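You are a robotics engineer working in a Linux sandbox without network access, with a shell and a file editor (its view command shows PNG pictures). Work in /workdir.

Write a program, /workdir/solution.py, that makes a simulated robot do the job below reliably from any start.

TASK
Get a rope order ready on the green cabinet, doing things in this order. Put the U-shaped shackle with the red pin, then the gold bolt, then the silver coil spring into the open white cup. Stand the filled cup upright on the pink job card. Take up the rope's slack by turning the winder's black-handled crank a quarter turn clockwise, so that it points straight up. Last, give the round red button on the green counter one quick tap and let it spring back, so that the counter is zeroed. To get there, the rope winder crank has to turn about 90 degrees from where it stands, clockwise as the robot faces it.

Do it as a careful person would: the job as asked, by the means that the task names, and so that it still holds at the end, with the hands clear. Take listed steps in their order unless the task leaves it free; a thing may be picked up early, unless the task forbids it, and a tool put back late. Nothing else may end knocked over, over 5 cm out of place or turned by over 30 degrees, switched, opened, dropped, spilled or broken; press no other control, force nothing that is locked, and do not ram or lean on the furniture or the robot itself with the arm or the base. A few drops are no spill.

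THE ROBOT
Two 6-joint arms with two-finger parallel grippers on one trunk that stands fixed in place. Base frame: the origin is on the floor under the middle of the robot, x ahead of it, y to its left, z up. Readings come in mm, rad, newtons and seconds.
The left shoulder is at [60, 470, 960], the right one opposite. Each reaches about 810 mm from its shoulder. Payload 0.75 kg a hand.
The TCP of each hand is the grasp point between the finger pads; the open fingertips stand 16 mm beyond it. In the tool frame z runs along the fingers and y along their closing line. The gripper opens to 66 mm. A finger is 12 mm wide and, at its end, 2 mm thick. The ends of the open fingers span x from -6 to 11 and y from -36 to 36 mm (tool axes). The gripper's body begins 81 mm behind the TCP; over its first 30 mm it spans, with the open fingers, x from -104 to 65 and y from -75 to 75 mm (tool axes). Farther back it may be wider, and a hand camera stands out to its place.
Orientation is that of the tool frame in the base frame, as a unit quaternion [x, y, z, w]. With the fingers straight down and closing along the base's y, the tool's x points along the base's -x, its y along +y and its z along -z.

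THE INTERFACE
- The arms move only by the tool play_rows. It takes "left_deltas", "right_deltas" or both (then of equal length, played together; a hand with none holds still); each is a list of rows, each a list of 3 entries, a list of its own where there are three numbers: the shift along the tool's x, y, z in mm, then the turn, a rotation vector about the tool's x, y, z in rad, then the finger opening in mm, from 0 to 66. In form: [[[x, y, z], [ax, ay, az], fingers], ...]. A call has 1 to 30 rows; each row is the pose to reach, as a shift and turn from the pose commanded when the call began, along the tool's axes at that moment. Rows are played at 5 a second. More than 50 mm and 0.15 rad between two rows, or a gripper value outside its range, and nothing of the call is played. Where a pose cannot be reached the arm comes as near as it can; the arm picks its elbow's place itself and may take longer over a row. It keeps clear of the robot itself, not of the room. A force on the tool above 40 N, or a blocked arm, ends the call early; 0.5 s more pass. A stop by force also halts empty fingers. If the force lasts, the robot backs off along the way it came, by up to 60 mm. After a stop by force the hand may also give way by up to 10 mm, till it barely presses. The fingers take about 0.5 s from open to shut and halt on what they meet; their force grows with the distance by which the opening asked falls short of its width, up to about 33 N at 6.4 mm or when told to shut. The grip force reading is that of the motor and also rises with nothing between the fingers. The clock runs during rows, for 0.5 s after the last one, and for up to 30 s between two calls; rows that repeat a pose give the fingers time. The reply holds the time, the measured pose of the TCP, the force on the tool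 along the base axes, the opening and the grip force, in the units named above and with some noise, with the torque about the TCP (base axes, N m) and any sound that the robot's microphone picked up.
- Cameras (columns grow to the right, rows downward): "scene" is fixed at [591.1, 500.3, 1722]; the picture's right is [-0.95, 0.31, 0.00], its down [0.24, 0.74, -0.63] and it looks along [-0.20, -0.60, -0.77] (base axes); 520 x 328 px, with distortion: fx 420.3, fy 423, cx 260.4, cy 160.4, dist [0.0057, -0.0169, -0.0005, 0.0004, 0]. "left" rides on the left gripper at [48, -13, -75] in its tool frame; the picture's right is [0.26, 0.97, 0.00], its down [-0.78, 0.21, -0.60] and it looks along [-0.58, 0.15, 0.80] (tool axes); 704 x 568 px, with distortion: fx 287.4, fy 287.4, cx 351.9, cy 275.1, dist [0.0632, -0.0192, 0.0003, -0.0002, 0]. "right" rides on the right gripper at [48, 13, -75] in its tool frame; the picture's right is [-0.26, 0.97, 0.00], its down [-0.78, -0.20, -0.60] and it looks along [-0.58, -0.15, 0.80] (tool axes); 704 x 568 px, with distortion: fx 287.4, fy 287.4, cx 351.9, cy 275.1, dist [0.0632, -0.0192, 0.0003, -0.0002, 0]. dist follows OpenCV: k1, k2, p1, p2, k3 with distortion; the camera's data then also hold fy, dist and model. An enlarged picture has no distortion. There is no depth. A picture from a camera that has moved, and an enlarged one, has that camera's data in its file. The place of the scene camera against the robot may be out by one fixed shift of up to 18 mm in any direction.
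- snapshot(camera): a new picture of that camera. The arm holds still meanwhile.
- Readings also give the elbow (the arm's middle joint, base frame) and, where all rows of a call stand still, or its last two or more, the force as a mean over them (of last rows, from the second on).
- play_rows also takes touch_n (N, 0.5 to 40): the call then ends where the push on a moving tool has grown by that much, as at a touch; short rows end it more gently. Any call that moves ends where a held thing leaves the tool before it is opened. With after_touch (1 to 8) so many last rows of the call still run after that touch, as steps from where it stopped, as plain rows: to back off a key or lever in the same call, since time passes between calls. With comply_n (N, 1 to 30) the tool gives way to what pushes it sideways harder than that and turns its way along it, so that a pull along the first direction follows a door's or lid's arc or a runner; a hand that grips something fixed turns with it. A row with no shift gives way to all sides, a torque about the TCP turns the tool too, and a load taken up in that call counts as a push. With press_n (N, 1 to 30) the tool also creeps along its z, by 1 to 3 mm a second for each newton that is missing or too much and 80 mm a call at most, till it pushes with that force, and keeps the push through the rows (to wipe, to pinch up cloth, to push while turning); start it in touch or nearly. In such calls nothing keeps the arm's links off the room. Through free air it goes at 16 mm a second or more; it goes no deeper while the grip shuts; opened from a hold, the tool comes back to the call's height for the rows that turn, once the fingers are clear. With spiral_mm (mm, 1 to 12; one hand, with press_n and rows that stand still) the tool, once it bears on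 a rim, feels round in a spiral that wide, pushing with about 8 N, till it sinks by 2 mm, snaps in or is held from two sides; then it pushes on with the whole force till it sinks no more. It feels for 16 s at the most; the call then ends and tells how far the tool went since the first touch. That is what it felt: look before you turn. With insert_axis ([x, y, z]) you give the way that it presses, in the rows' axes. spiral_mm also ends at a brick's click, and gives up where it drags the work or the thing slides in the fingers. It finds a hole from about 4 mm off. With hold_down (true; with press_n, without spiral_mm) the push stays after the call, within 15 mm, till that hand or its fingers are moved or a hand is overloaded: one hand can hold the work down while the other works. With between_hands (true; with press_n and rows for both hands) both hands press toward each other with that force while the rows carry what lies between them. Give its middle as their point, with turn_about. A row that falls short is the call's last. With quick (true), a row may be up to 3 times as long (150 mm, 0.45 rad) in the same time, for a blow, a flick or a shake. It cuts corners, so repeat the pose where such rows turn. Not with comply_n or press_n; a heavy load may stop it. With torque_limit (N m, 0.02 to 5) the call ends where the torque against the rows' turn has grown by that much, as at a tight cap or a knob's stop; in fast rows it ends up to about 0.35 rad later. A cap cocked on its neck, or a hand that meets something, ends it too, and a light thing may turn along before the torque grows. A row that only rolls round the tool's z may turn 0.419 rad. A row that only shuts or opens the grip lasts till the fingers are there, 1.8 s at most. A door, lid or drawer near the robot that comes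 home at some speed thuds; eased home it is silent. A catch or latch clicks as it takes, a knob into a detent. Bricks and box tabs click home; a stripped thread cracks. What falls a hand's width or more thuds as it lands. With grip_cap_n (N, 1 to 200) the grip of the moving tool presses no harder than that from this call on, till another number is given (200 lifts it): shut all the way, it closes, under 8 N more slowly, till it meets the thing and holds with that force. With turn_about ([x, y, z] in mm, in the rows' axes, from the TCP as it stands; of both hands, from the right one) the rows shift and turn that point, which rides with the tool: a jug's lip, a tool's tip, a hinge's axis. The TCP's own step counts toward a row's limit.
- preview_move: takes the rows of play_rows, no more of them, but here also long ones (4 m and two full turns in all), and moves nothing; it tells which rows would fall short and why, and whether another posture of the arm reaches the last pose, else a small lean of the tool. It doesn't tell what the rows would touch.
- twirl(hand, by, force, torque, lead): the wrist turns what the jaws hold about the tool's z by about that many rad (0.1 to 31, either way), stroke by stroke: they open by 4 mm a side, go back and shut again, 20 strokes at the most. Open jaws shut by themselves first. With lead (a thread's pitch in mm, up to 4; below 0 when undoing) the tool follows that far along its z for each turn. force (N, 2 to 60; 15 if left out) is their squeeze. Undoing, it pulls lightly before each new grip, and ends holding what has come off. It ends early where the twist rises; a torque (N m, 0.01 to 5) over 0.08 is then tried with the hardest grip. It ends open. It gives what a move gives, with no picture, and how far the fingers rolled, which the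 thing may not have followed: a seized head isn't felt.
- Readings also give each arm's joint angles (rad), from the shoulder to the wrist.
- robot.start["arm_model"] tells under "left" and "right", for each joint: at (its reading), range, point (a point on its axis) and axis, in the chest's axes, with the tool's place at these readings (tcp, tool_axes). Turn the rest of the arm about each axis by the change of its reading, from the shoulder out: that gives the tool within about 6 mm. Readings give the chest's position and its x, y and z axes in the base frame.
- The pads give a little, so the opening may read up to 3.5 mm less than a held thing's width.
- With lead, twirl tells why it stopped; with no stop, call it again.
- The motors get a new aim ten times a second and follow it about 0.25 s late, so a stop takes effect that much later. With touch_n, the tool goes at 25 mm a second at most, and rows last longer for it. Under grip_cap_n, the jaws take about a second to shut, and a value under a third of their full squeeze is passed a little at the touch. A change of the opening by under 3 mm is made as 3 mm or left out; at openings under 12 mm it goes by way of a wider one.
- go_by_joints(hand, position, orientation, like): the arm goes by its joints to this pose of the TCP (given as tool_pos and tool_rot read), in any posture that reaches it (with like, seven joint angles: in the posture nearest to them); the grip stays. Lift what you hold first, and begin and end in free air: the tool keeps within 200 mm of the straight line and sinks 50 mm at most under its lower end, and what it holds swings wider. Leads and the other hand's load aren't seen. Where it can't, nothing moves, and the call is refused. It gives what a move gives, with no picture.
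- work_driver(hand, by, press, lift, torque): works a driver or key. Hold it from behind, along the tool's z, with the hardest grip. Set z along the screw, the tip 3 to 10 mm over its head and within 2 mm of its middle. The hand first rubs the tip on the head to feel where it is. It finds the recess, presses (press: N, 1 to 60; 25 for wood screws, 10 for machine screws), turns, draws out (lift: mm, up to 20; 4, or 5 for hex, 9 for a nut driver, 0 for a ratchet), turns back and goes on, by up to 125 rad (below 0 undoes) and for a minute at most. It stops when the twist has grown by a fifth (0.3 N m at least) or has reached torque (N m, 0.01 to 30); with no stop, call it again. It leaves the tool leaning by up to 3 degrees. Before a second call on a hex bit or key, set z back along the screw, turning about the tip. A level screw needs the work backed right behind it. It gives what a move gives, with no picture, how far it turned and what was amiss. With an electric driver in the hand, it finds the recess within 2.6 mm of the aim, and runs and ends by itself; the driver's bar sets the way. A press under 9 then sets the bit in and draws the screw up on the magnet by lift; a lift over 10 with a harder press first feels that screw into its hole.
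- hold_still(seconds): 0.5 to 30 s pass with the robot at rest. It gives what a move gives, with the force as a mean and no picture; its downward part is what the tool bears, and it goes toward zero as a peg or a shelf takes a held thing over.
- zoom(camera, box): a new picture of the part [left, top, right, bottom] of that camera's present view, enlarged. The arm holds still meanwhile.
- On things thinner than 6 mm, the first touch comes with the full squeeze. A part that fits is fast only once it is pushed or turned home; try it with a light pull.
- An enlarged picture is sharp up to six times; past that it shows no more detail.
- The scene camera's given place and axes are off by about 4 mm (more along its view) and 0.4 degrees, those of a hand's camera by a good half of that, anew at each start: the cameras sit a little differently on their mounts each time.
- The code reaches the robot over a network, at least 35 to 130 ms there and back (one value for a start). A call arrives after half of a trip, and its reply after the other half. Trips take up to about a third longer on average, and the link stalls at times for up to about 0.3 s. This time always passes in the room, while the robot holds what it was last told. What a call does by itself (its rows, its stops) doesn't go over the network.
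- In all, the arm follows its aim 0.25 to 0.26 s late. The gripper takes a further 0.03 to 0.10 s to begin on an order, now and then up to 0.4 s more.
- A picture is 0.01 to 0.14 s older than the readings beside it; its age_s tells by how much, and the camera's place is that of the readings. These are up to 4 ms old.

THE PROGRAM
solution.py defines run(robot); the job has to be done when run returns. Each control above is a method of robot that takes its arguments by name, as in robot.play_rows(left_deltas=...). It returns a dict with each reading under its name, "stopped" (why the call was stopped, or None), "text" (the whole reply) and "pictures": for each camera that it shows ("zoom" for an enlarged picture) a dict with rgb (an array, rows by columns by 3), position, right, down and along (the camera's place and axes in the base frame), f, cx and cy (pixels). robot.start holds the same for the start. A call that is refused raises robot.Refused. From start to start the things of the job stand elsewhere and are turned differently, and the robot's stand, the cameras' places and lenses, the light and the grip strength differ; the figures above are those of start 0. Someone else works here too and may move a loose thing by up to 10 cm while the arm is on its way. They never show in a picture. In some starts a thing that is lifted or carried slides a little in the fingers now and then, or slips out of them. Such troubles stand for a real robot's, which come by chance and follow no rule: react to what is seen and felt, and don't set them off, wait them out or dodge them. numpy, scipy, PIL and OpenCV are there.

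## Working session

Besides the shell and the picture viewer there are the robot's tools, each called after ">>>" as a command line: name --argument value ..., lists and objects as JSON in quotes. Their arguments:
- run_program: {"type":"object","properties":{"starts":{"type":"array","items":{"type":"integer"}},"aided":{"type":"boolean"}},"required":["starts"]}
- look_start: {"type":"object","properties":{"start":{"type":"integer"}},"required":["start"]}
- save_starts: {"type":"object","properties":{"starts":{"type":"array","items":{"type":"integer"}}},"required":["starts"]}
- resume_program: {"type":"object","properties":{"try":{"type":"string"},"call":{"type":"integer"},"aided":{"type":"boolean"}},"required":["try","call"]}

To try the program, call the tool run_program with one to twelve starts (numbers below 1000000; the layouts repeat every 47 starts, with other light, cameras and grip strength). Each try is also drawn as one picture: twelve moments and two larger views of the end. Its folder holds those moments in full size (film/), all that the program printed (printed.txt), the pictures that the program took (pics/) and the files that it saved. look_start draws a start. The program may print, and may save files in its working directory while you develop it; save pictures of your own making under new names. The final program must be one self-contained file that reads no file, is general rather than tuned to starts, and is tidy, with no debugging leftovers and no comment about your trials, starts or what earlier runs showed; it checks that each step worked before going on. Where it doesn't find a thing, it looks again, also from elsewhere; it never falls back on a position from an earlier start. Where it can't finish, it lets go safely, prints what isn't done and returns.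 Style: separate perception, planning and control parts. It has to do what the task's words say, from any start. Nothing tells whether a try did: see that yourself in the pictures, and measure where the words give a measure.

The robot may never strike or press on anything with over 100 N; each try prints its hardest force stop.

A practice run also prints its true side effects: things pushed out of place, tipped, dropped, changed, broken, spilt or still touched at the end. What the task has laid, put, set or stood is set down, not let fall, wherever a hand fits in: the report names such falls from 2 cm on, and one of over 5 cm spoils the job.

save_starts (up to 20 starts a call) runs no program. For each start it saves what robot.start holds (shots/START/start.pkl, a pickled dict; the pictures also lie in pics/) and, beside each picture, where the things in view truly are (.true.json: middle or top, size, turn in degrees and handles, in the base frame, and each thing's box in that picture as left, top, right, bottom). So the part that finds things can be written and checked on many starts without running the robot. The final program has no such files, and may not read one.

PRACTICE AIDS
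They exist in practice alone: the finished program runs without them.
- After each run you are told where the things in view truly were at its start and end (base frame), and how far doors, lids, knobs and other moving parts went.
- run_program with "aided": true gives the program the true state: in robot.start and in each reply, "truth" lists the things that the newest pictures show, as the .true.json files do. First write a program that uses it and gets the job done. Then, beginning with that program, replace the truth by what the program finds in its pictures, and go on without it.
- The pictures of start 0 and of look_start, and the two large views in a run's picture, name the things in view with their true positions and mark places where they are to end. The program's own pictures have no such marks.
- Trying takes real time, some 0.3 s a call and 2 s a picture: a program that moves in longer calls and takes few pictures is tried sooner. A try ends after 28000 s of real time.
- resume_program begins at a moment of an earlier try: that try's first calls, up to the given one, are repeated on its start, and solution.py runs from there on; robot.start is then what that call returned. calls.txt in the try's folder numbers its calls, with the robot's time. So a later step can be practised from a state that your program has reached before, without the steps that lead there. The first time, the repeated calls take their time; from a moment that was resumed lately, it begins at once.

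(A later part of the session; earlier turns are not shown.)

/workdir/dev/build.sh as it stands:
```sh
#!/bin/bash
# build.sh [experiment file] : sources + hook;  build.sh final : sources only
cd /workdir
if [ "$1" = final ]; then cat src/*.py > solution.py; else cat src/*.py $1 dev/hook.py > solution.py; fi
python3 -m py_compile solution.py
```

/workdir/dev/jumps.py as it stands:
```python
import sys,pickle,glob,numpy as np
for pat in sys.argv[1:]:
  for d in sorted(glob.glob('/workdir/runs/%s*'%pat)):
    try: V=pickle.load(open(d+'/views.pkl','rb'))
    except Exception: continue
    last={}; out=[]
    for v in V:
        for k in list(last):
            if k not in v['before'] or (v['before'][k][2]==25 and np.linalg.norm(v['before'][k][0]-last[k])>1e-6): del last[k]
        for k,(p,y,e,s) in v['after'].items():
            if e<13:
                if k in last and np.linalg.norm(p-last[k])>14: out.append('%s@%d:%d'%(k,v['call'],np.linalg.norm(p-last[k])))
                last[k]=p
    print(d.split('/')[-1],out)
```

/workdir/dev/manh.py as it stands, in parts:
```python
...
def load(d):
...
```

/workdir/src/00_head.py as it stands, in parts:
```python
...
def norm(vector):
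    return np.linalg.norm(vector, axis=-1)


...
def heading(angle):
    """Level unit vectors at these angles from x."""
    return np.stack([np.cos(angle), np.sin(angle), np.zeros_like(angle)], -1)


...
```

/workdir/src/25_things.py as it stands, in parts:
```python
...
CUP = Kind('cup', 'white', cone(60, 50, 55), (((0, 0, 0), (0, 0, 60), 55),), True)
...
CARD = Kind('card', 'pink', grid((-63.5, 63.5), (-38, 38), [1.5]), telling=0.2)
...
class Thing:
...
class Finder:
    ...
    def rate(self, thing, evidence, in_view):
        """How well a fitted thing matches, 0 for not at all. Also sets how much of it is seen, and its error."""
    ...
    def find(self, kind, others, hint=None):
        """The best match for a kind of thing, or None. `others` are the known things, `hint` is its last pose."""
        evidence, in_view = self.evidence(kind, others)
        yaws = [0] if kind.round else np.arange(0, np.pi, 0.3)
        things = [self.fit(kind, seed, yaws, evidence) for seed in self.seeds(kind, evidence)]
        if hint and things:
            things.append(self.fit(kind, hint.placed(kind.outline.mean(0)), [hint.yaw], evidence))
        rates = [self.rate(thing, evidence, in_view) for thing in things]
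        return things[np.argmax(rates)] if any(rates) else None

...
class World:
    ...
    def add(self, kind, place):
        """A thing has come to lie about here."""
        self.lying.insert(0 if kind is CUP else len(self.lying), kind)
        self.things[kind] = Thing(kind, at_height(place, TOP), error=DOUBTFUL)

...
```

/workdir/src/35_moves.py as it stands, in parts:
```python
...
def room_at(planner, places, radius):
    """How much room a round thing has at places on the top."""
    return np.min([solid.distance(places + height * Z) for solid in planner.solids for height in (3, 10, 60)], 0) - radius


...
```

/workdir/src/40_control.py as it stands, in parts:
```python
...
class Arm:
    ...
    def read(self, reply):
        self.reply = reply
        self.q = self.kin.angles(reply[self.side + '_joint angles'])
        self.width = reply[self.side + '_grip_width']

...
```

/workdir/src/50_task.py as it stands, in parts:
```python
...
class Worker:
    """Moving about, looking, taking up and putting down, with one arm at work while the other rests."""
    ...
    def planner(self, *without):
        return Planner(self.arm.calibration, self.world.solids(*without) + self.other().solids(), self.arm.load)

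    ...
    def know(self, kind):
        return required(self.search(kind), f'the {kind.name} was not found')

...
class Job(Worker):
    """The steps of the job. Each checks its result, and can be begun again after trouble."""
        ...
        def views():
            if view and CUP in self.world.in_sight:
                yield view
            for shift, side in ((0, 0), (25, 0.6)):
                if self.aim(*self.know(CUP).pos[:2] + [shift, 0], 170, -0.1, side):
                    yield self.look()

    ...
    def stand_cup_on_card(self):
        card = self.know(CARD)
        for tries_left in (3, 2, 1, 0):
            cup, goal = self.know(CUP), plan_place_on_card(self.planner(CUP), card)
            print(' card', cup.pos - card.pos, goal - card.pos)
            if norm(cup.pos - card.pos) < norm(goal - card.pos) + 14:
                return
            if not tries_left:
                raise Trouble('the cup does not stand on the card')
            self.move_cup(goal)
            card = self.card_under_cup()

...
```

>>> run_program --starts '[13,15,17,18,19,20]'

```text
start 13: the program ran to its end; ended at 153 s after 127 calls; force stops 0; side effects: none; picture: runs/026_start13/film.png
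truly, at the start (base frame, mm): shackle middle [430.0, -327.0, 885.0], turned 107.0 degrees; stain cup middle [516.0, -196.0, 910.0], turned -174.0 degrees; hex bolt middle [379.0, -244.0, 891.0], turned 19.0 degrees; coil spring middle [440.0, -53.0, 889.0], turned 26.0 degrees; index card middle [530.0, -319.0, 881.0], turned 90.0 degrees; rope winder crank middle [584.0, 62.0, 1050.0], turned to 90.0 degrees (shut 0.0, open 360.0); counter reset button middle [511.0, 245.0, 935.0], slid to -0.0 (shut 0.0, open 6.0); rope reel middle [630.0, 250.0, 1180.0], turned to 55.8 degrees (shut 0.0, open 360.0); stock spares drawer middle [462.0, -243.0, 778.0], slid to 0.0 (shut 0.0, open 288.0); stock drivers drawer middle [462.0, 0.0, 778.0], slid to 0.0 (shut 0.0, open 288.0); screwdriver middle [461.0, 94.0, 746.0], turned 0.0 degrees; new oil filter middle [650.0, -319.0, 917.0], turned -90.0 degrees; screwdriver middle [497.0, -51.0, 746.0], turned 21.0 degrees; stock pliers drawer middle [462.0, 243.0, 778.0], slid to 0.0 (shut 0.0, open 288.0)
truly, at the end (base frame, mm): shackle middle [538.0, -328.0, 892.0], turned 15.0 degrees; stain cup middle [535.0, -326.0, 912.0], turned 166.0 degrees; hex bolt middle [540.0, -309.0, 908.0], turned -16.0 degrees; coil spring middle [535.0, -341.0, 907.0], turned -15.0 degrees; index card middle [531.0, -316.0, 881.0], turned 90.0 degrees; rope winder crank middle [584.0, 60.0, 1052.0], turned to 178.5 degrees (shut 0.0, open 360.0); counter reset button middle [511.0, 245.0, 935.0], slid to -0.0 (shut 0.0, open 6.0); hex nut middle [456.0, -562.0, 886.0], turned -81.0 degrees; rope reel middle [630.0, 250.0, 1180.0], turned to 110.7 degrees (shut 0.0, open 360.0); hex nut middle [420.0, -600.0, 886.0], turned -108.0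 degrees; stock spares drawer middle [462.0, -243.0, 778.0], slid to 0.0 (shut 0.0, open 288.0); new oil filter middle [650.0, -319.0, 917.0], turned -90.0 degrees; stock pliers drawer middle [462.0, 243.0, 778.0], slid to 0.0 (shut 0.0, open 288.0); hex nut middle [460.0, -628.0, 886.0], turned -70.0 degrees; organizer m4 drawer middle [646.0, -507.0, 1229.0], slid to -0.0 (shut 0.0, open 116.0); nut bin middle [600.0, -550.0, 917.0], turned -90.0 degrees
truly, parts that move: rope winder crank turns from 0 (shut) to 360 (open) degrees: 90 at the start, 88.3 to 178.5 on the way, 178.5 at the end; counter reset button slides from 0 (shut) to 6 (open) mm: -0 at the start, -0 to -0 on the way, -0 at the end; rope reel turns from 0 (shut) to 360 (open) degrees: 55.8 at the start, 54.7 to 110.7 on the way, 110.7 at the end; stock spares drawer slides from 0 (shut) to 288 (open) mm: 0 at the start, 0 to 0 on the way, 0 at the end; stock drivers drawer slides from 0 (shut) to 288 (open) mm: 0 at the start, 0 to 0 on the way, 0 at the end; stock pliers drawer slides from 0 (shut) to 288 (open) mm: 0 at the start, 0 to 0 on the way, 0 at the end; organizer m4 drawer slides from 0 (shut) to 116 (open) mm: -0 at the start, -0 to -0 on the way, -0 at the end; stock bits drawer slides from 0 (shut) to 288 (open) mm: 0 at the start, 0 to 0 on the way, 0 at the end
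 take shackle [ 0.3 -0.9  0.1] 46.8
 fill [ 0.8  0.4 -0.7] 46.8 1.25
 take bolt [ 0.7 -0.4  0.8] 18.2
 fill [0.8 1.6 3.8] 18.2 1.24
 take spring [-0.7  0.9  0.4] 18.0
 fill [-0.1 -0.5 -0.7] 18.0 1.28
 card [-15. 126.   0.] [0. 0. 0.]
 take cup [ 0.1 -0.8  0.5] 1.9
 card [  5.9 -10.2   0. ] [0. 0. 0.]
 wound [90.  88.8] [-10.6, 18.9, -0.2]
   [call 122: heard: click]
 tap 1 True 2

start 15: the program ran to its end; ended at 189 s after 149 calls; force stops 0; side effects: none; picture: runs/026_start15/film.png
truly, at the start (base frame, mm): shackle middle [385.0, -324.0, 885.0], turned -19.0 degrees; stain cup middle [616.0, -174.0, 910.0], turned 176.0 degrees; hex bolt middle [437.0, -213.0, 891.0], turned -63.0 degrees; coil spring middle [509.0, -159.0, 889.0], turned -137.0 degrees; index card middle [572.0, -370.0, 881.0], turned 48.0 degrees; rope winder crank middle [584.0, 12.0, 1050.0], turned to 90.0 degrees (shut 0.0, open 360.0); counter reset button middle [511.0, 195.0, 935.0], slid to -0.0 (shut 0.0, open 6.0); rope reel middle [630.0, 200.0, 1180.0], turned to 55.8 degrees (shut 0.0, open 360.0); stock pliers drawer middle [462.0, 193.0, 778.0], slid to 0.0 (shut 0.0, open 288.0); screwdriver middle [461.0, 44.0, 746.0], turned 0.0 degrees; stock drivers drawer middle [462.0, -50.0, 778.0], slid to 0.0 (shut 0.0, open 288.0); screwdriver middle [497.0, -101.0, 746.0], turned 21.0 degrees
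truly, at the end (base frame, mm): shackle middle [580.0, -372.0, 892.0], turned 9.0 degrees; stain cup middle [570.0, -370.0, 912.0], turned 163.0 degrees; hex bolt middle [576.0, -349.0, 908.0], turned 160.0 degrees; coil spring middle [576.0, -383.0, 907.0], turned 156.0 degrees; index card middle [573.0, -371.0, 881.0], turned 47.0 degrees; rope winder crank middle [584.0, 10.0, 1052.0], turned to 179.3 degrees (shut 0.0, open 360.0); counter reset button middle [511.0, 195.0, 935.0], slid to -0.0 (shut 0.0, open 6.0); hex nut middle [456.0, -612.0, 886.0], turned -81.0 degrees; rope reel middle [630.0, 200.0, 1180.0], turned to 111.2 degrees (shut 0.0, open 360.0); hex nut middle [420.0, -650.0, 886.0], turned -108.0 degrees; stock spares drawer middle [462.0, -293.0, 778.0], slid to 0.0 (shut 0.0, open 288.0); stock pliers drawer middle [462.0, 193.0, 778.0], slid to 0.0 (shut 0.0, open 288.0); hex nut middle [460.0, -678.0, 886.0], turned -70.0 degrees; nut bin middle [600.0, -600.0, 917.0], turned -90.0 degrees; new oil filter middle [694.0, -300.0, 918.0], turned -90.0 degrees; stock bits drawer middle [462.0, -607.0, 778.0], slid to 0.0 (shut 0.0, open 288.0)
truly, parts that move: rope winder crank turns from 0 (shut) to 360 (open) degrees: 90 at the start, 89.5 to 179.3 on the way, 179.3 at the end; counter reset button slides from 0 (shut) to 6 (open) mm: -0 at the start, -0 to -0 on the way, -0 at the end; rope reel turns from 0 (shut) to 360 (open) degrees: 55.8 at the start, 55.5 to 111.2 on the way, 111.2 at the end; stock pliers drawer slides from 0 (shut) to 288 (open) mm: 0 at the start, 0 to 0 on the way, 0 at the end; stock drivers drawer slides from 0 (shut) to 288 (open) mm: 0 at the start, 0 to 0 on the way, 0 at the end; stock spares drawer slides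 from 0 (shut) to 288 (open) mm: 0 at the start, 0 to 0 on the way, 0 at the end; stock sprockets drawer slides from 0 (shut) to 288 (open) mm: 0 at the start, 0 to 0 on the way, 0 at the end; stock brushes drawer slides from 0 (shut) to 288 (open) mm: 0 at the start, 0 to 0 on the way, 0 at the end
 take cup [0.3 0.5 0.8] 4.6
 take shackle [0.7 1.4 1.3] 46.4
 fill [ 0.6 -0.7  0.5] 46.4 1.04
 take bolt [0.5 1.5 1.4] 18.2
 fill [ 0.4 -0.7  3.4] 18.2 1.11
 take spring [-0.4  0.8  1.7] 18.6
 fill [-0.3  0.4 -0.8] 18.4 1.10
 card [  1.  141.5   0. ] [0. 0. 0.]
 take cup [-0.5  1.   0.5] 3.8
 card [0.  1.5 0. ] [0. 0. 0.]
 wound [90.  88.5] [-12.1, 22.8, -2.4]
   [call 144: heard: click]
 tap 1 True 2

start 17: the program ran to its end; ended at 185 s after 157 calls; force stops 0; side effects: none; picture: runs/026_start17/film.png
truly, at the start (base frame, mm): shackle middle [443.0, -214.0, 885.0], turned -124.0 degrees; stain cup middle [618.0, -49.0, 910.0], turned -30.0 degrees; hex bolt middle [508.0, -76.0, 891.0], turned 73.0 degrees; coil spring middle [395.0, 59.0, 889.0], turned 149.0 degrees; index card middle [541.0, -264.0, 881.0], turned 79.0 degrees; rope winder crank middle [584.0, 112.0, 1050.0], turned to 90.0 degrees (shut 0.0, open 360.0); counter reset button middle [511.0, 295.0, 935.0], slid to -0.0 (shut 0.0, open 6.0); rope reel middle [630.0, 300.0, 1180.0], turned to 55.8 degrees (shut 0.0, open 360.0); stock pliers drawer middle [462.0, 293.0, 778.0], slid to 0.0 (shut 0.0, open 288.0); screwdriver middle [461.0, 144.0, 746.0], turned 0.0 degrees; stock drivers drawer middle [462.0, 50.0, 778.0], slid to 0.0 (shut 0.0, open 288.0); stock spares drawer middle [462.0, -193.0, 778.0], slid to 0.0 (shut 0.0, open 288.0); screwdriver middle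 [497.0, -1.0, 746.0], turned 21.0 degrees
truly, at the end (base frame, mm): shackle middle [546.0, -266.0, 892.0], turned -151.0 degrees; stain cup middle [540.0, -266.0, 912.0], turned -41.0 degrees; hex bolt middle [528.0, -249.0, 905.0], turned 36.0 degrees; coil spring middle [549.0, -281.0, 906.0], turned -152.0 degrees; index card middle [541.0, -260.0, 881.0], turned 79.0 degrees; rope winder crank middle [584.0, 110.0, 1052.0], turned to 180.5 degrees (shut 0.0, open 360.0); counter reset button middle [511.0, 295.0, 935.0], slid to -0.0 (shut 0.0, open 6.0); hex nut middle [456.0, -512.0, 886.0], turned -81.0 degrees; rope reel middle [630.0, 300.0, 1180.0], turned to 111.9 degrees (shut 0.0, open 360.0); stock spares drawer middle [462.0, -193.0, 778.0], slid to 0.0 (shut 0.0, open 288.0); hex nut middle [420.0, -550.0, 886.0], turned -108.0 degrees; stock pliers drawer middle [462.0, 293.0, 778.0], slid to 0.0 (shut 0.0, open 288.0); organizer m4 drawer middle [646.0, -457.0, 1229.0], slid to -0.0 (shut 0.0, open 116.0); new oil filter middle [678.0, -200.0, 917.0], turned -90.0 degrees; nut bin middle [600.0, -500.0, 917.0], turned -90.0 degrees; organizer 5/16 drawer middle [646.0, -457.0, 1295.0], slid to 0.0 (shut 0.0, open 116.0)
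truly, parts that move: rope winder crank turns from 0 (shut) to 360 (open) degrees: 90 at the start, 87.7 to 180.5 on the way, 180.5 at the end; counter reset button slides from 0 (shut) to 6 (open) mm: -0 at the start, -0 to -0 on the way, -0 at the end; rope reel turns from 0 (shut) to 360 (open) degrees: 55.8 at the start, 54.4 to 111.9 on the way, 111.9 at the end; stock pliers drawer slides from 0 (shut) to 288 (open) mm: 0 at the start, 0 to 0 on the way, 0 at the end; stock drivers drawer slides from 0 (shut) to 288 (open) mm: 0 at the start, 0 to 0 on the way, 0 at the end; stock spares drawer slides from 0 (shut) to 288 (open) mm: 0 at the start, 0 to 0 on the way, 0 at the end; organizer m4 drawer slides from 0 (shut) to 116 (open) mm: -0 at the start, -0 to -0 on the way, -0 at the end; organizer 5/16 drawer slides from 0 (shut) to 116 (open) mm: 0 at the start, 0 to 0 on the way, 0 at the end
 take cup [-1.1 -1.2  0.2] 2.1
 take shackle [0.1 1.2 1.6] 46.8
 fill [-1.5  0.8 -1.1] 46.8 1.07
 take bolt [-0.6 -1.4  0.4] 18.3
 fill [1.4 0.8 3. ] 18.3 1.34
 take spring [1.6 0.3 1.3] 18.6
 fill [-1.   1.9  1. ] 18.3 1.32
 card [-116.5  216.     0. ] [0. 0. 0.]
 take cup [ 0.6 -0.7  0.9] 3.6
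 card [ 0.5 -7.5  0. ] [0. 0. 0.]
 wound [90.  90.7] [-12.7, 18.7, -0.3]
   [call 152: heard: click]
 tap 1 True 2

start 18: the program ran to its end; ended at 193 s after 166 calls; force stops 0; side effects: none; picture: runs/026_start18/film.png
truly, at the start (base frame, mm): shackle middle [387.0, -229.0, 885.0], turned 69.0 degrees; stain cup middle [636.0, -41.0, 910.0], turned 108.0 degrees; hex bolt middle [388.0, -119.0, 891.0], turned 132.0 degrees; coil spring middle [377.0, -33.0, 889.0], turned -139.0 degrees; index card middle [490.0, -268.0, 881.0], turned 59.0 degrees; rope winder crank middle [584.0, 112.0, 1050.0], turned to 90.0 degrees (shut 0.0, open 360.0); counter reset button middle [511.0, 295.0, 935.0], slid to -0.0 (shut 0.0, open 6.0); rope reel middle [630.0, 300.0, 1180.0], turned to 55.8 degrees (shut 0.0, open 360.0); stock pliers drawer middle [462.0, 293.0, 778.0], slid to 0.0 (shut 0.0, open 288.0); screwdriver middle [461.0, 144.0, 746.0], turned 0.0 degrees; stock drivers drawer middle [462.0, 50.0, 778.0], slid to 0.0 (shut 0.0, open 288.0); new oil filter middle [614.0, -200.0, 917.0], turned -90.0 degrees; stock spares drawer middle [462.0, -193.0, 778.0], slid to 0.0 (shut 0.0, open 288.0); screwdriver middle [497.0, -1.0, 746.0], turned 21.0 degrees
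truly, at the end (base frame, mm): shackle middle [501.0, -271.0, 892.0], turned 19.0 degrees; stain cup middle [497.0, -272.0, 912.0], turned 95.0 degrees; hex bolt middle [508.0, -260.0, 908.0], turned 168.0 degrees; coil spring middle [506.0, -281.0, 907.0], turned 170.0 degrees; index card middle [492.0, -264.0, 881.0], turned 59.0 degrees; rope winder crank middle [584.0, 110.0, 1052.0], turned to 179.6 degrees (shut 0.0, open 360.0); counter reset button middle [511.0, 295.0, 935.0], slid to -0.0 (shut 0.0, open 6.0); rope reel middle [630.0, 300.0, 1180.0], turned to 111.4 degrees (shut 0.0, open 360.0); hex nut middle [456.0, -512.0, 886.0], turned -81.0 degrees; new oil filter middle [614.0, -200.0, 917.0], turned -90.0 degrees; stock spares drawer middle [462.0, -193.0, 778.0], slid to 0.0 (shut 0.0, open 288.0); hex nut middle [420.0, -550.0, 886.0], turned -108.0 degrees; stock pliers drawer middle [462.0, 293.0, 778.0], slid to 0.0 (shut 0.0, open 288.0); organizer m4 drawer middle [646.0, -457.0, 1229.0], slid to -0.0 (shut 0.0, open 116.0); hex nut middle [460.0, -578.0, 886.0], turned -70.0 degrees; nut bin middle [600.0, -500.0, 917.0], turned -90.0 degrees
truly, parts that move: rope winder crank turns from 0 (shut) to 360 (open) degrees: 90 at the start, 87.8 to 179.6 on the way, 179.6 at the end; counter reset button slides from 0 (shut) to 6 (open) mm: -0 at the start, -0 to -0 on the way, -0 at the end; rope reel turns from 0 (shut) to 360 (open) degrees: 55.8 at the start, 54.4 to 111.4 on the way, 111.4 at the end; stock pliers drawer slides from 0 (shut) to 288 (open) mm: 0 at the start, 0 to 0 on the way, 0 at the end; stock drivers drawer slides from 0 (shut) to 288 (open) mm: 0 at the start, 0 to 0 on the way, 0 at the end; stock spares drawer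 slides from 0 (shut) to 288 (open) mm: 0 at the start, 0 to 0 on the way, 0 at the end; organizer m4 drawer slides from 0 (shut) to 116 (open) mm: -0 at the start, -0 to -0 on the way, -0 at the end; organizer 5/16 drawer slides from 0 (shut) to 116 (open) mm: 0 at the start, 0 to 0 on the way, 0 at the end
 take cup [-0.8  0.4  0.7] 6.1
 take shackle [0.8 0.5 0.3] 46.1
 fill [-0.6  1.3  1.9] 46.1 1.04
 take bolt [-0.5  0.4  1.3] 18.4
 fill [0.7 1.7 3.1] 18.4 1.12
 take spring [0.6 0.1 1.2] 18.0
 fill [0.2 2.6 1.3] 18.0 1.05
 card [ 11. 151.   0.] [0. 0. 0.]
 take cup [ 0.2 -0.3 -0.3] 1.8
 card [ 8.5 -8.   0. ] [0. 0. 0.]
 wound [90.  89.2] [-13.0, 19.5, -0.3]
   [call 161: heard: click]
 tap 1 True 2

start 19: the program ran to its end; ended at 156 s after 123 calls; force stops 0; side effects: none; picture: runs/026_start19/film.png
truly, at the start (base frame, mm): shackle middle [403.0, -442.0, 885.0], turned -175.0 degrees; stain cup middle [595.0, -277.0, 910.0], turned 178.0 degrees; hex bolt middle [386.0, -318.0, 891.0], turned 155.0 degrees; coil spring middle [443.0, -110.0, 889.0], turned -32.0 degrees; index card middle [545.0, -424.0, 881.0], turned 93.0 degrees; rope winder crank middle [584.0, -38.0, 1050.0], turned to 90.0 degrees (shut 0.0, open 360.0); rope reel middle [630.0, 150.0, 1180.0], turned to 55.8 degrees (shut 0.0, open 360.0); shop towel middle [530.0, 724.0, 1001.0], its own corners [[378.0, 802.0, 1001.0], [379.0, 797.0, 1003.0], [679.0, 798.0, 1003.0], [679.0, 798.0, 1001.0]], 56% lying open
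truly, at the end (base frame, mm): shackle middle [557.0, -434.0, 892.0], turned 174.0 degrees; stain cup middle [554.0, -431.0, 912.0], turned 150.0 degrees; hex bolt middle [566.0, -428.0, 909.0], turned 162.0 degrees; coil spring middle [555.0, -453.0, 907.0], turned -29.0 degrees; index card middle [545.0, -424.0, 881.0], turned 93.0 degrees; rope winder crank middle [584.0, -40.0, 1052.0], turned to 180.0 degrees (shut 0.0, open 360.0); counter reset button middle [511.0, 145.0, 935.0], slid to -0.0 (shut 0.0, open 6.0); hex nut middle [456.0, -662.0, 886.0], turned -81.0 degrees; carburetor middle [417.0, -398.0, 763.0], turned -84.0 degrees; hex nut middle [420.0, -700.0, 886.0], turned -108.0 degrees; rope reel middle [630.0, 150.0, 1180.0], turned to 111.6 degrees (shut 0.0, open 360.0); stock spares drawer middle [462.0, -343.0, 778.0], slid to 0.0 (shut 0.0, open 288.0); stock pliers drawer middle [462.0, 143.0, 778.0], slid to 0.0 (shut 0.0, open 288.0); new oil filter middle [650.0, -421.0, 917.0], turned -90.0 degrees; hex nut middle [460.0, -728.0, 886.0], turned -70.0 degrees; organizer m4 drawer middle [646.0, -607.0, 1229.0], slid to -0.0 (shut 0.0, open 116.0)
truly, parts that move: rope winder crank turns from 0 (shut) to 360 (open) degrees: 90 at the start, 89.7 to 180 on the way, 180 at the end; rope reel turns from 0 (shut) to 360 (open) degrees: 55.8 at the start, 55.6 to 111.6 on the way, 111.6 at the end; organizer m4 drawer slides from 0 (shut) to 116 (open) mm: -0 at the start, -0 to -0 on the way, -0 at the end; stock spares drawer slides from 0 (shut) to 288 (open) mm: 0 at the start, 0 to 0 on the way, 0 at the end; organizer 5/16 drawer slides from 0 (shut) to 116 (open) mm: 0 at the start, 0 to 0 on the way, 0 at the end; organizer clips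 drawer slides from 0 (shut) to 116 (open) mm: 0 at the start, 0 to 0 on the way, 0 at the end; organizer m5 drawer slides from 0 (shut) to 116 (open) mm: 0 at the start, 0 to 0 on the way, 0 at the end; stock drivers drawer slides from 0 (shut) to 288 (open) mm: 0 at the start, 0 to 0 on the way, 0 at the end
 take shackle [0.8 0.  1. ] 46.8
 fill [ 2.3 -3.2  4. ] 46.8 0.94
 take bolt [0.5 0.7 1.1] 18.4
 fill [-0.1  0.   0.9] 18.4 1.09
 take spring [-0.8  2.3  0.5] 18.4
 fill [ 0.3  0.2 -0.9] 18.4 1.15
 card [ 49.  145.5   0. ] [0. 0. 0.]
 take cup [ 1.9 -0.6  1.5] 3.2
 card [10.6 -8.   0. ] [0. 0. 0.]
 wound [90.  89.1] [-10.1, 18.9, -0.9]
   [call 118: heard: click]
 tap 1 True 2

start 20: the program ran to its end; ended at 218 s after 179 calls; force stops 0; side effects: none; picture: runs/026_start20/film.png
truly, at the start (base frame, mm): shackle middle [349.0, -221.0, 885.0], turned -28.0 degrees; stain cup middle [570.0, -48.0, 910.0], turned -170.0 degrees; hex bolt middle [283.0, -126.0, 891.0], turned -51.0 degrees; coil spring middle [357.0, -115.0, 889.0], turned 88.0 degrees; index card middle [465.0, -247.0, 881.0], turned -111.0 degrees; rope winder crank middle [484.0, 112.0, 1050.0], turned to 90.0 degrees (shut 0.0, open 360.0); rope reel middle [530.0, 300.0, 1180.0], turned to 55.8 degrees (shut 0.0, open 360.0); stock drivers drawer middle [362.0, 50.0, 778.0], slid to 0.0 (shut 0.0, open 288.0); stock spares drawer middle [362.0, -193.0, 778.0], slid to 0.0 (shut 0.0, open 288.0); new oil filter middle [592.0, -200.0, 918.0], turned -90.0 degrees; carburetor middle [317.0, -248.0, 763.0], turned -84.0 degrees; stock pliers drawer middle [362.0, 293.0, 778.0], slid to 0.0 (shut 0.0, open 288.0)
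truly, at the end (base frame, mm): shackle middle [469.0, -247.0, 892.0], turned 24.0 degrees; stain cup middle [458.0, -250.0, 912.0], turned 175.0 degrees; hex bolt middle [461.0, -230.0, 908.0], turned 172.0 degrees; coil spring middle [465.0, -262.0, 907.0], turned -3.0 degrees; index card middle [466.0, -247.0, 881.0], turned -111.0 degrees; rope winder crank middle [484.0, 110.0, 1052.0], turned to 179.6 degrees (shut 0.0, open 360.0); counter reset button middle [411.0, 295.0, 935.0], slid to -0.0 (shut 0.0, open 6.0); rope reel middle [530.0, 300.0, 1180.0], turned to 111.3 degrees (shut 0.0, open 360.0); hex nut middle [356.0, -512.0, 886.0], turned -81.0 degrees; hex nut middle [320.0, -550.0, 886.0], turned -108.0 degrees; carburetor middle [317.0, -248.0, 763.0], turned -84.0 degrees; stock pliers drawer middle [362.0, 293.0, 778.0], slid to 0.0 (shut 0.0, open 288.0); stock spares drawer middle [362.0, -193.0, 778.0], slid to 0.0 (shut 0.0, open 288.0); hex nut middle [360.0, -578.0, 886.0], turned -70.0 degrees; organizer m4 drawer middle [546.0, -457.0, 1229.0], slid to -0.0 (shut 0.0, open 116.0); nut bin middle [500.0, -500.0, 917.0], turned -90.0 degrees
truly, parts that move: rope winder crank turns from 0 (shut) to 360 (open) degrees: 90 at the start, 88.5 to 179.6 on the way, 179.6 at the end; rope reel turns from 0 (shut) to 360 (open) degrees: 55.8 at the start, 54.9 to 111.3 on the way, 111.3 at the end; stock drivers drawer slides from 0 (shut) to 288 (open) mm: 0 at the start, 0 to 0 on the way, 0 at the end; stock spares drawer slides from 0 (shut) to 288 (open) mm: 0 at the start, 0 to 0 on the way, 0 at the end; stock pliers drawer slides from 0 (shut) to 288 (open) mm: 0 at the start, 0 to 0 on the way, 0 at the end; organizer m4 drawer slides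 from 0 (shut) to 116 (open) mm: -0 at the start, -0 to -0 on the way, -0 at the end; organizer 5/16 drawer slides from 0 (shut) to 116 (open) mm: 0 at the start, 0 to 0 on the way, 0 at the end; organizer clips drawer slides from 0 (shut) to 116 (open) mm: 0 at the start, 0 to 0 on the way, 0 at the end
 take cup [-1.2  0.5  0.4] 5.2
   [call 24 stopped: stopped in row 7 (right hand): the held thing left the tool; the commanded pose is now the measured one]
Trouble: what was held slipped out of the fingers
 take shackle [-0.6  0.7  0.7] 46.5
 fill [ 0.4 -0.8 -0.1] 46.5 1.06
 take bolt [-0.6 -0.9  1.6] 18.5
 fill [1.  0.  2.7] 18.5 1.13
 take spring [0.7 1.2 0.8] 18.2
 fill [0.9 0.2 5.4] 18.2 1.08
 card [ 14.5 153.    0. ] [0. 0. 0.]
 take cup [ 0.3 -0.5 -0.3] 2.1
 card [-3.  -1.5  0. ] [0. 0. 0.]
 wound [90. 90.] [-5.1, 11.1, 0.2]
   [call 174: heard: click]
 tap 1 True 2
```

```bash
cd /workdir/dev; python3 jumps.py 026; cat dbg.py; python3 - <<'E'
import pickle,numpy as np
np.set_printoptions(precision=0,suppress=True)
for run in ('024_start11','019_start40'):
    V=pickle.load(open('/workdir/runs/%s/views.pkl'%run,'rb'))
    print(run,[ (v['call'],)+tuple(int(x) for x in v['after']['card'][0][:2])+(int(np.degrees(v['after']['card'][1])),int(v['after']['card'][2]),round(v['after']['card'][3],2)) for v in V if 'card' in v['after'] and 'card' in v['in_sight']])
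E
```

```text
026_start13 []
026_start15 ['spring@6:221', 'spring@12:218']
026_start17 []
026_start18 []
026_start19 ['card@4:33']
026_start20 []
from off import *
run=sys.argv[1]; kind=KINDS[sys.argv[2]]; sel=eval(sys.argv[3]); ims=[]; names=[]
for v,W,d in views(run):
    if v.call not in sel: continue
    F=S.Finder(v,d['hidden']+[s.outline() for s in S.crank_solids(W.crank)]); ev,iv=F.evidence(kind,W.others(kind)); old=W.things.get(kind)
    yaws=[0] if kind.round else np.arange(0,np.pi,0.3); T=[F.fit(kind,s,yaws,ev) for s in F.seeds(kind,ev)]
    if old: T.append(F.fit(kind,old.placed(kind.outline.mean(0)),[old.yaw],ev))
    im=bgr(v); m=im.copy(); m[ev>0]=m[ev>0]*0.5+(0,127,0); m[ev<0]=m[ev<0]*0.5+(0,0,100); m[~iv]//=3
    print('call',v.call,'old',old and (old.pos[:2],round(old.error)),'doubt %.1f'%v.doubt,'->',kind.name in d['in_sight'])
    for t in T:
        r=F.rate(t,ev,iv); ins,area=F.silhouette(t,ev); mg=int(np.sqrt(area)/6)+3; ar=F.silhouette(t,ev,mg)[0]
        print('   ',t.pos[:2],'yaw %.0f rate %.2f seen %.2f err %.1f fill %.2f spill %.2f gr %.2f hits %.2f'%(np.degrees(t.yaw),r,t.seen,t.error,(ins>0).sum()/max(1,(ins!=0).sum()),(ar>0).sum()/max(1,(ar!=0).sum()),F.silhouette(t,F.ground,mg)[0].mean(),(ins>0).sum()/area/max(t.seen,.01)))
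        cv2.polylines(m,[F.outline(t).astype(np.int32)],True,(255,255,0),1)
    ims+=[im,m]; names+=['call %d'%v.call,'']
sheet(ims,'../view/a.png',int(os.environ.get('C',4)),int(os.environ.get('P',400)),names)
024_start11 [(0, 7, -387, 164, 6, 0.98), (6, 7, -387, 163, 4, 1.0), (9, 6, -387, 163, 8, 0.28), (29, 6, -387, 163, 5, 0.68), (32, 5, -387, 163, 8, 0.28), (41, 5, -387, 163, 8, 0.28), (49, 35, -371, 75, 9, 0.51), (52, 5, -388, 163, 4, 0.72), (67, 6, -388, 163, 4, 0.72), (82, 6, -388, 163, 5, 0.68), (97, 6, -386, -16, 7, 0.32), (108, 5, -388, 163, 4, 0.83), (111, 37, -371, 73, 10, 0.36), (114, 5, -388, -17, 5, 0.69), (122, 5, -388, -17, 6, 0.68), (125, 6, -388, 163, 5, 0.5), (149, 6, -388, 163, 9, 0.3), (157, 6, -388, 163, 9, 0.27), (160, 7, -388, 163, 5, 0.48)]
019_start40 [(6, 54, -372, 112, 5, 0.99), (9, 53, -372, 112, 4, 1.0), (12, 53, -372, 112, 4, 1.0), (19, 53, -372, 112, 4, 1.0), (22, 53, -372, 112, 4, 1.0), (41, 54, -373, 112, 7, 0.56), (48, 52, -372, 112, 9, 0.98), (51, 52, -373, 112, 8, 1.0), (54, 52, -373, 111, 6, 1.0), (57, 53, -373, 112, 8, 1.0), (72, 53, -372, 112, 12, 0.37), (86, 87, -386, 202, 9, 0.28), (94, 53, -372, 112, 6, 0.48), (97, 53, -372, 112, 6, 0.48), (106, 53, -372, 112, 5, 0.83), (114, 53, -373, 112, 6, 0.72), (127, 53, -373, 112, 6, 0.81), (135, 53, -373, 112, 4, 0.94), (138, 53, -373, 112, 7, 0.79), (161, 57, -368, 111, 8, 0.14)]
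```

```bash
cd /workdir/dev; python3 dbg.py 026_start15 spring "[6,9]"
```

```text
call 6 old (array([ -12., -168.]), 7) doubt 1.6 -> True
    [-140. -349.] yaw -6 rate 0.45 seen 0.79 err 8.1 fill 0.69 spill 0.09 gr 0.80 hits 0.69
    [-123. -324.] yaw 145 rate 0.00 seen 1.00 err 6.4 fill 0.56 spill 0.07 gr 0.78 hits 0.59
    [ -14.5 -172.5] yaw 44 rate 0.43 seen 0.21 err 10.8 fill 0.95 spill 0.01 gr 0.76 hits 0.95
    [ -20. -168.] yaw 66 rate 0.00 seen 0.19 err 10.1 fill 0.89 spill 0.06 gr 0.58 hits 0.89
call 9 old (array([-140., -349.]), 8) doubt 1.6 -> False
    [ -48. -459.] yaw 120 rate 0.00 seen 0.00 err 48.1 fill 0.00 spill 0.00 gr 0.00 hits 0.00
    [-140. -349.] yaw -6 rate 0.00 seen 0.00 err 47.7 fill 0.00 spill 0.00 gr nan hits 0.00/workdir/dev/dbg.py:12: RuntimeWarning: Mean of empty slice.
  print('   ',t.pos[:2],'yaw %.0f rate %.2f seen %.2f err %.1f fill %.2f spill %.2f gr %.2f hits %.2f'%(np.degrees(t.yaw),r,t.seen,t.error,(ins>0).sum()/max(1,(ins!=0).sum()),(ar>0).sum()/max(1,(ar!=0).sum()),F.silhouette(t,F.ground,mg)[0].mean(),(ins>0).sum()/area/max(t.seen,.01)))
numpy/_core/_methods.py:144: RuntimeWarning: invalid value encountered in scalar divide
  ret = ret.dtype.type(ret / rcount)
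```

View /workdir/view/a.png

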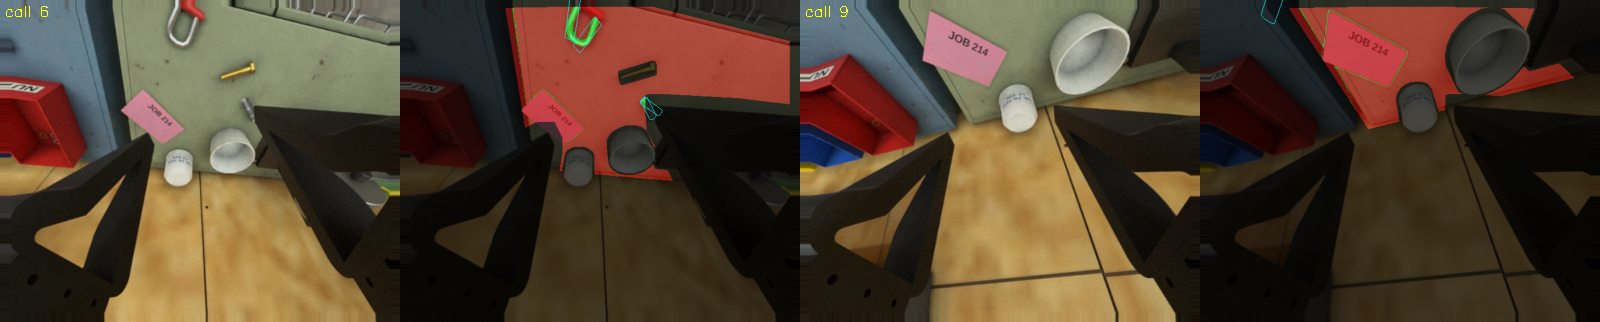

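```bash
cd /workdir; python3 - <<'E'
p='src/25_things.py'; s=open(p).read()
s=s.replace('''        rates = [self.rate(thing, evidence, in_view) for thing in things]
''','''        unmoved = [hint is not None and norm(thing.pos - hint.pos) < 15 for thing in things]
        rates = [self.rate(thing, evidence, in_view) * (1 + 0.3 * same) for thing, same in zip(things, unmoved)]
''')
open(p,'w').write(s)
p='src/50_task.py'; s=open(p).read()
s=s.replace('''            if norm(cup.pos - card.pos) < norm(goal - card.pos) + 14:
''','''            if norm(cup.pos - card.pos) < norm(goal - card.pos) + 14 and self.fallen is not CUP:
''')
open(p,'w').write(s)
E
cat > dev/x_move.py <<'E'

_rng=np.random.default_rng(); _done=set()
def _shift(self,kind,tag):
    if tag in _done: return
    _done.add(tag); t=self.know(kind)
    for _ in range(200):
        p=t.pos+_rng.uniform(50,100)*heading(np.array(_rng.uniform(0,6.3)))
        r=55 if kind in (CUP,CARD) else 35
        if -150<p[0]<150 and -400<p[1]<0 and room_at(self.planner(kind),p[None],r)[0]>5 and norm((p-self.planner().shoulder)[:2])<565:
            print('  FAKE',tag,t.pos[:2],'->',p[:2]); t.pos=p; t.yaw+=_rng.uniform(-.5,.5); return
_ap=Worker.approach
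def _a(self,kind,plan,d):
    _shift(self,kind,(kind.name,len(self.world.lying),bool(self.held))); return _ap(self,kind,plan,d)
Worker.approach=_a
_st=Job.stand_cup_on_card
def _s(self):
    c=self.know(CARD); _shift(self,CARD,'card'); self.world.things[CARD]=Thing(CARD,c.pos,c.yaw,1,3); return _st(self)
Job.stand_cup_on_card=_s
def _no(self): pass
Job.turn_crank=_no; Job.tap_button=_no
E
dev/build.sh dev/x_move.py && echo ok
```

```text
ok
```

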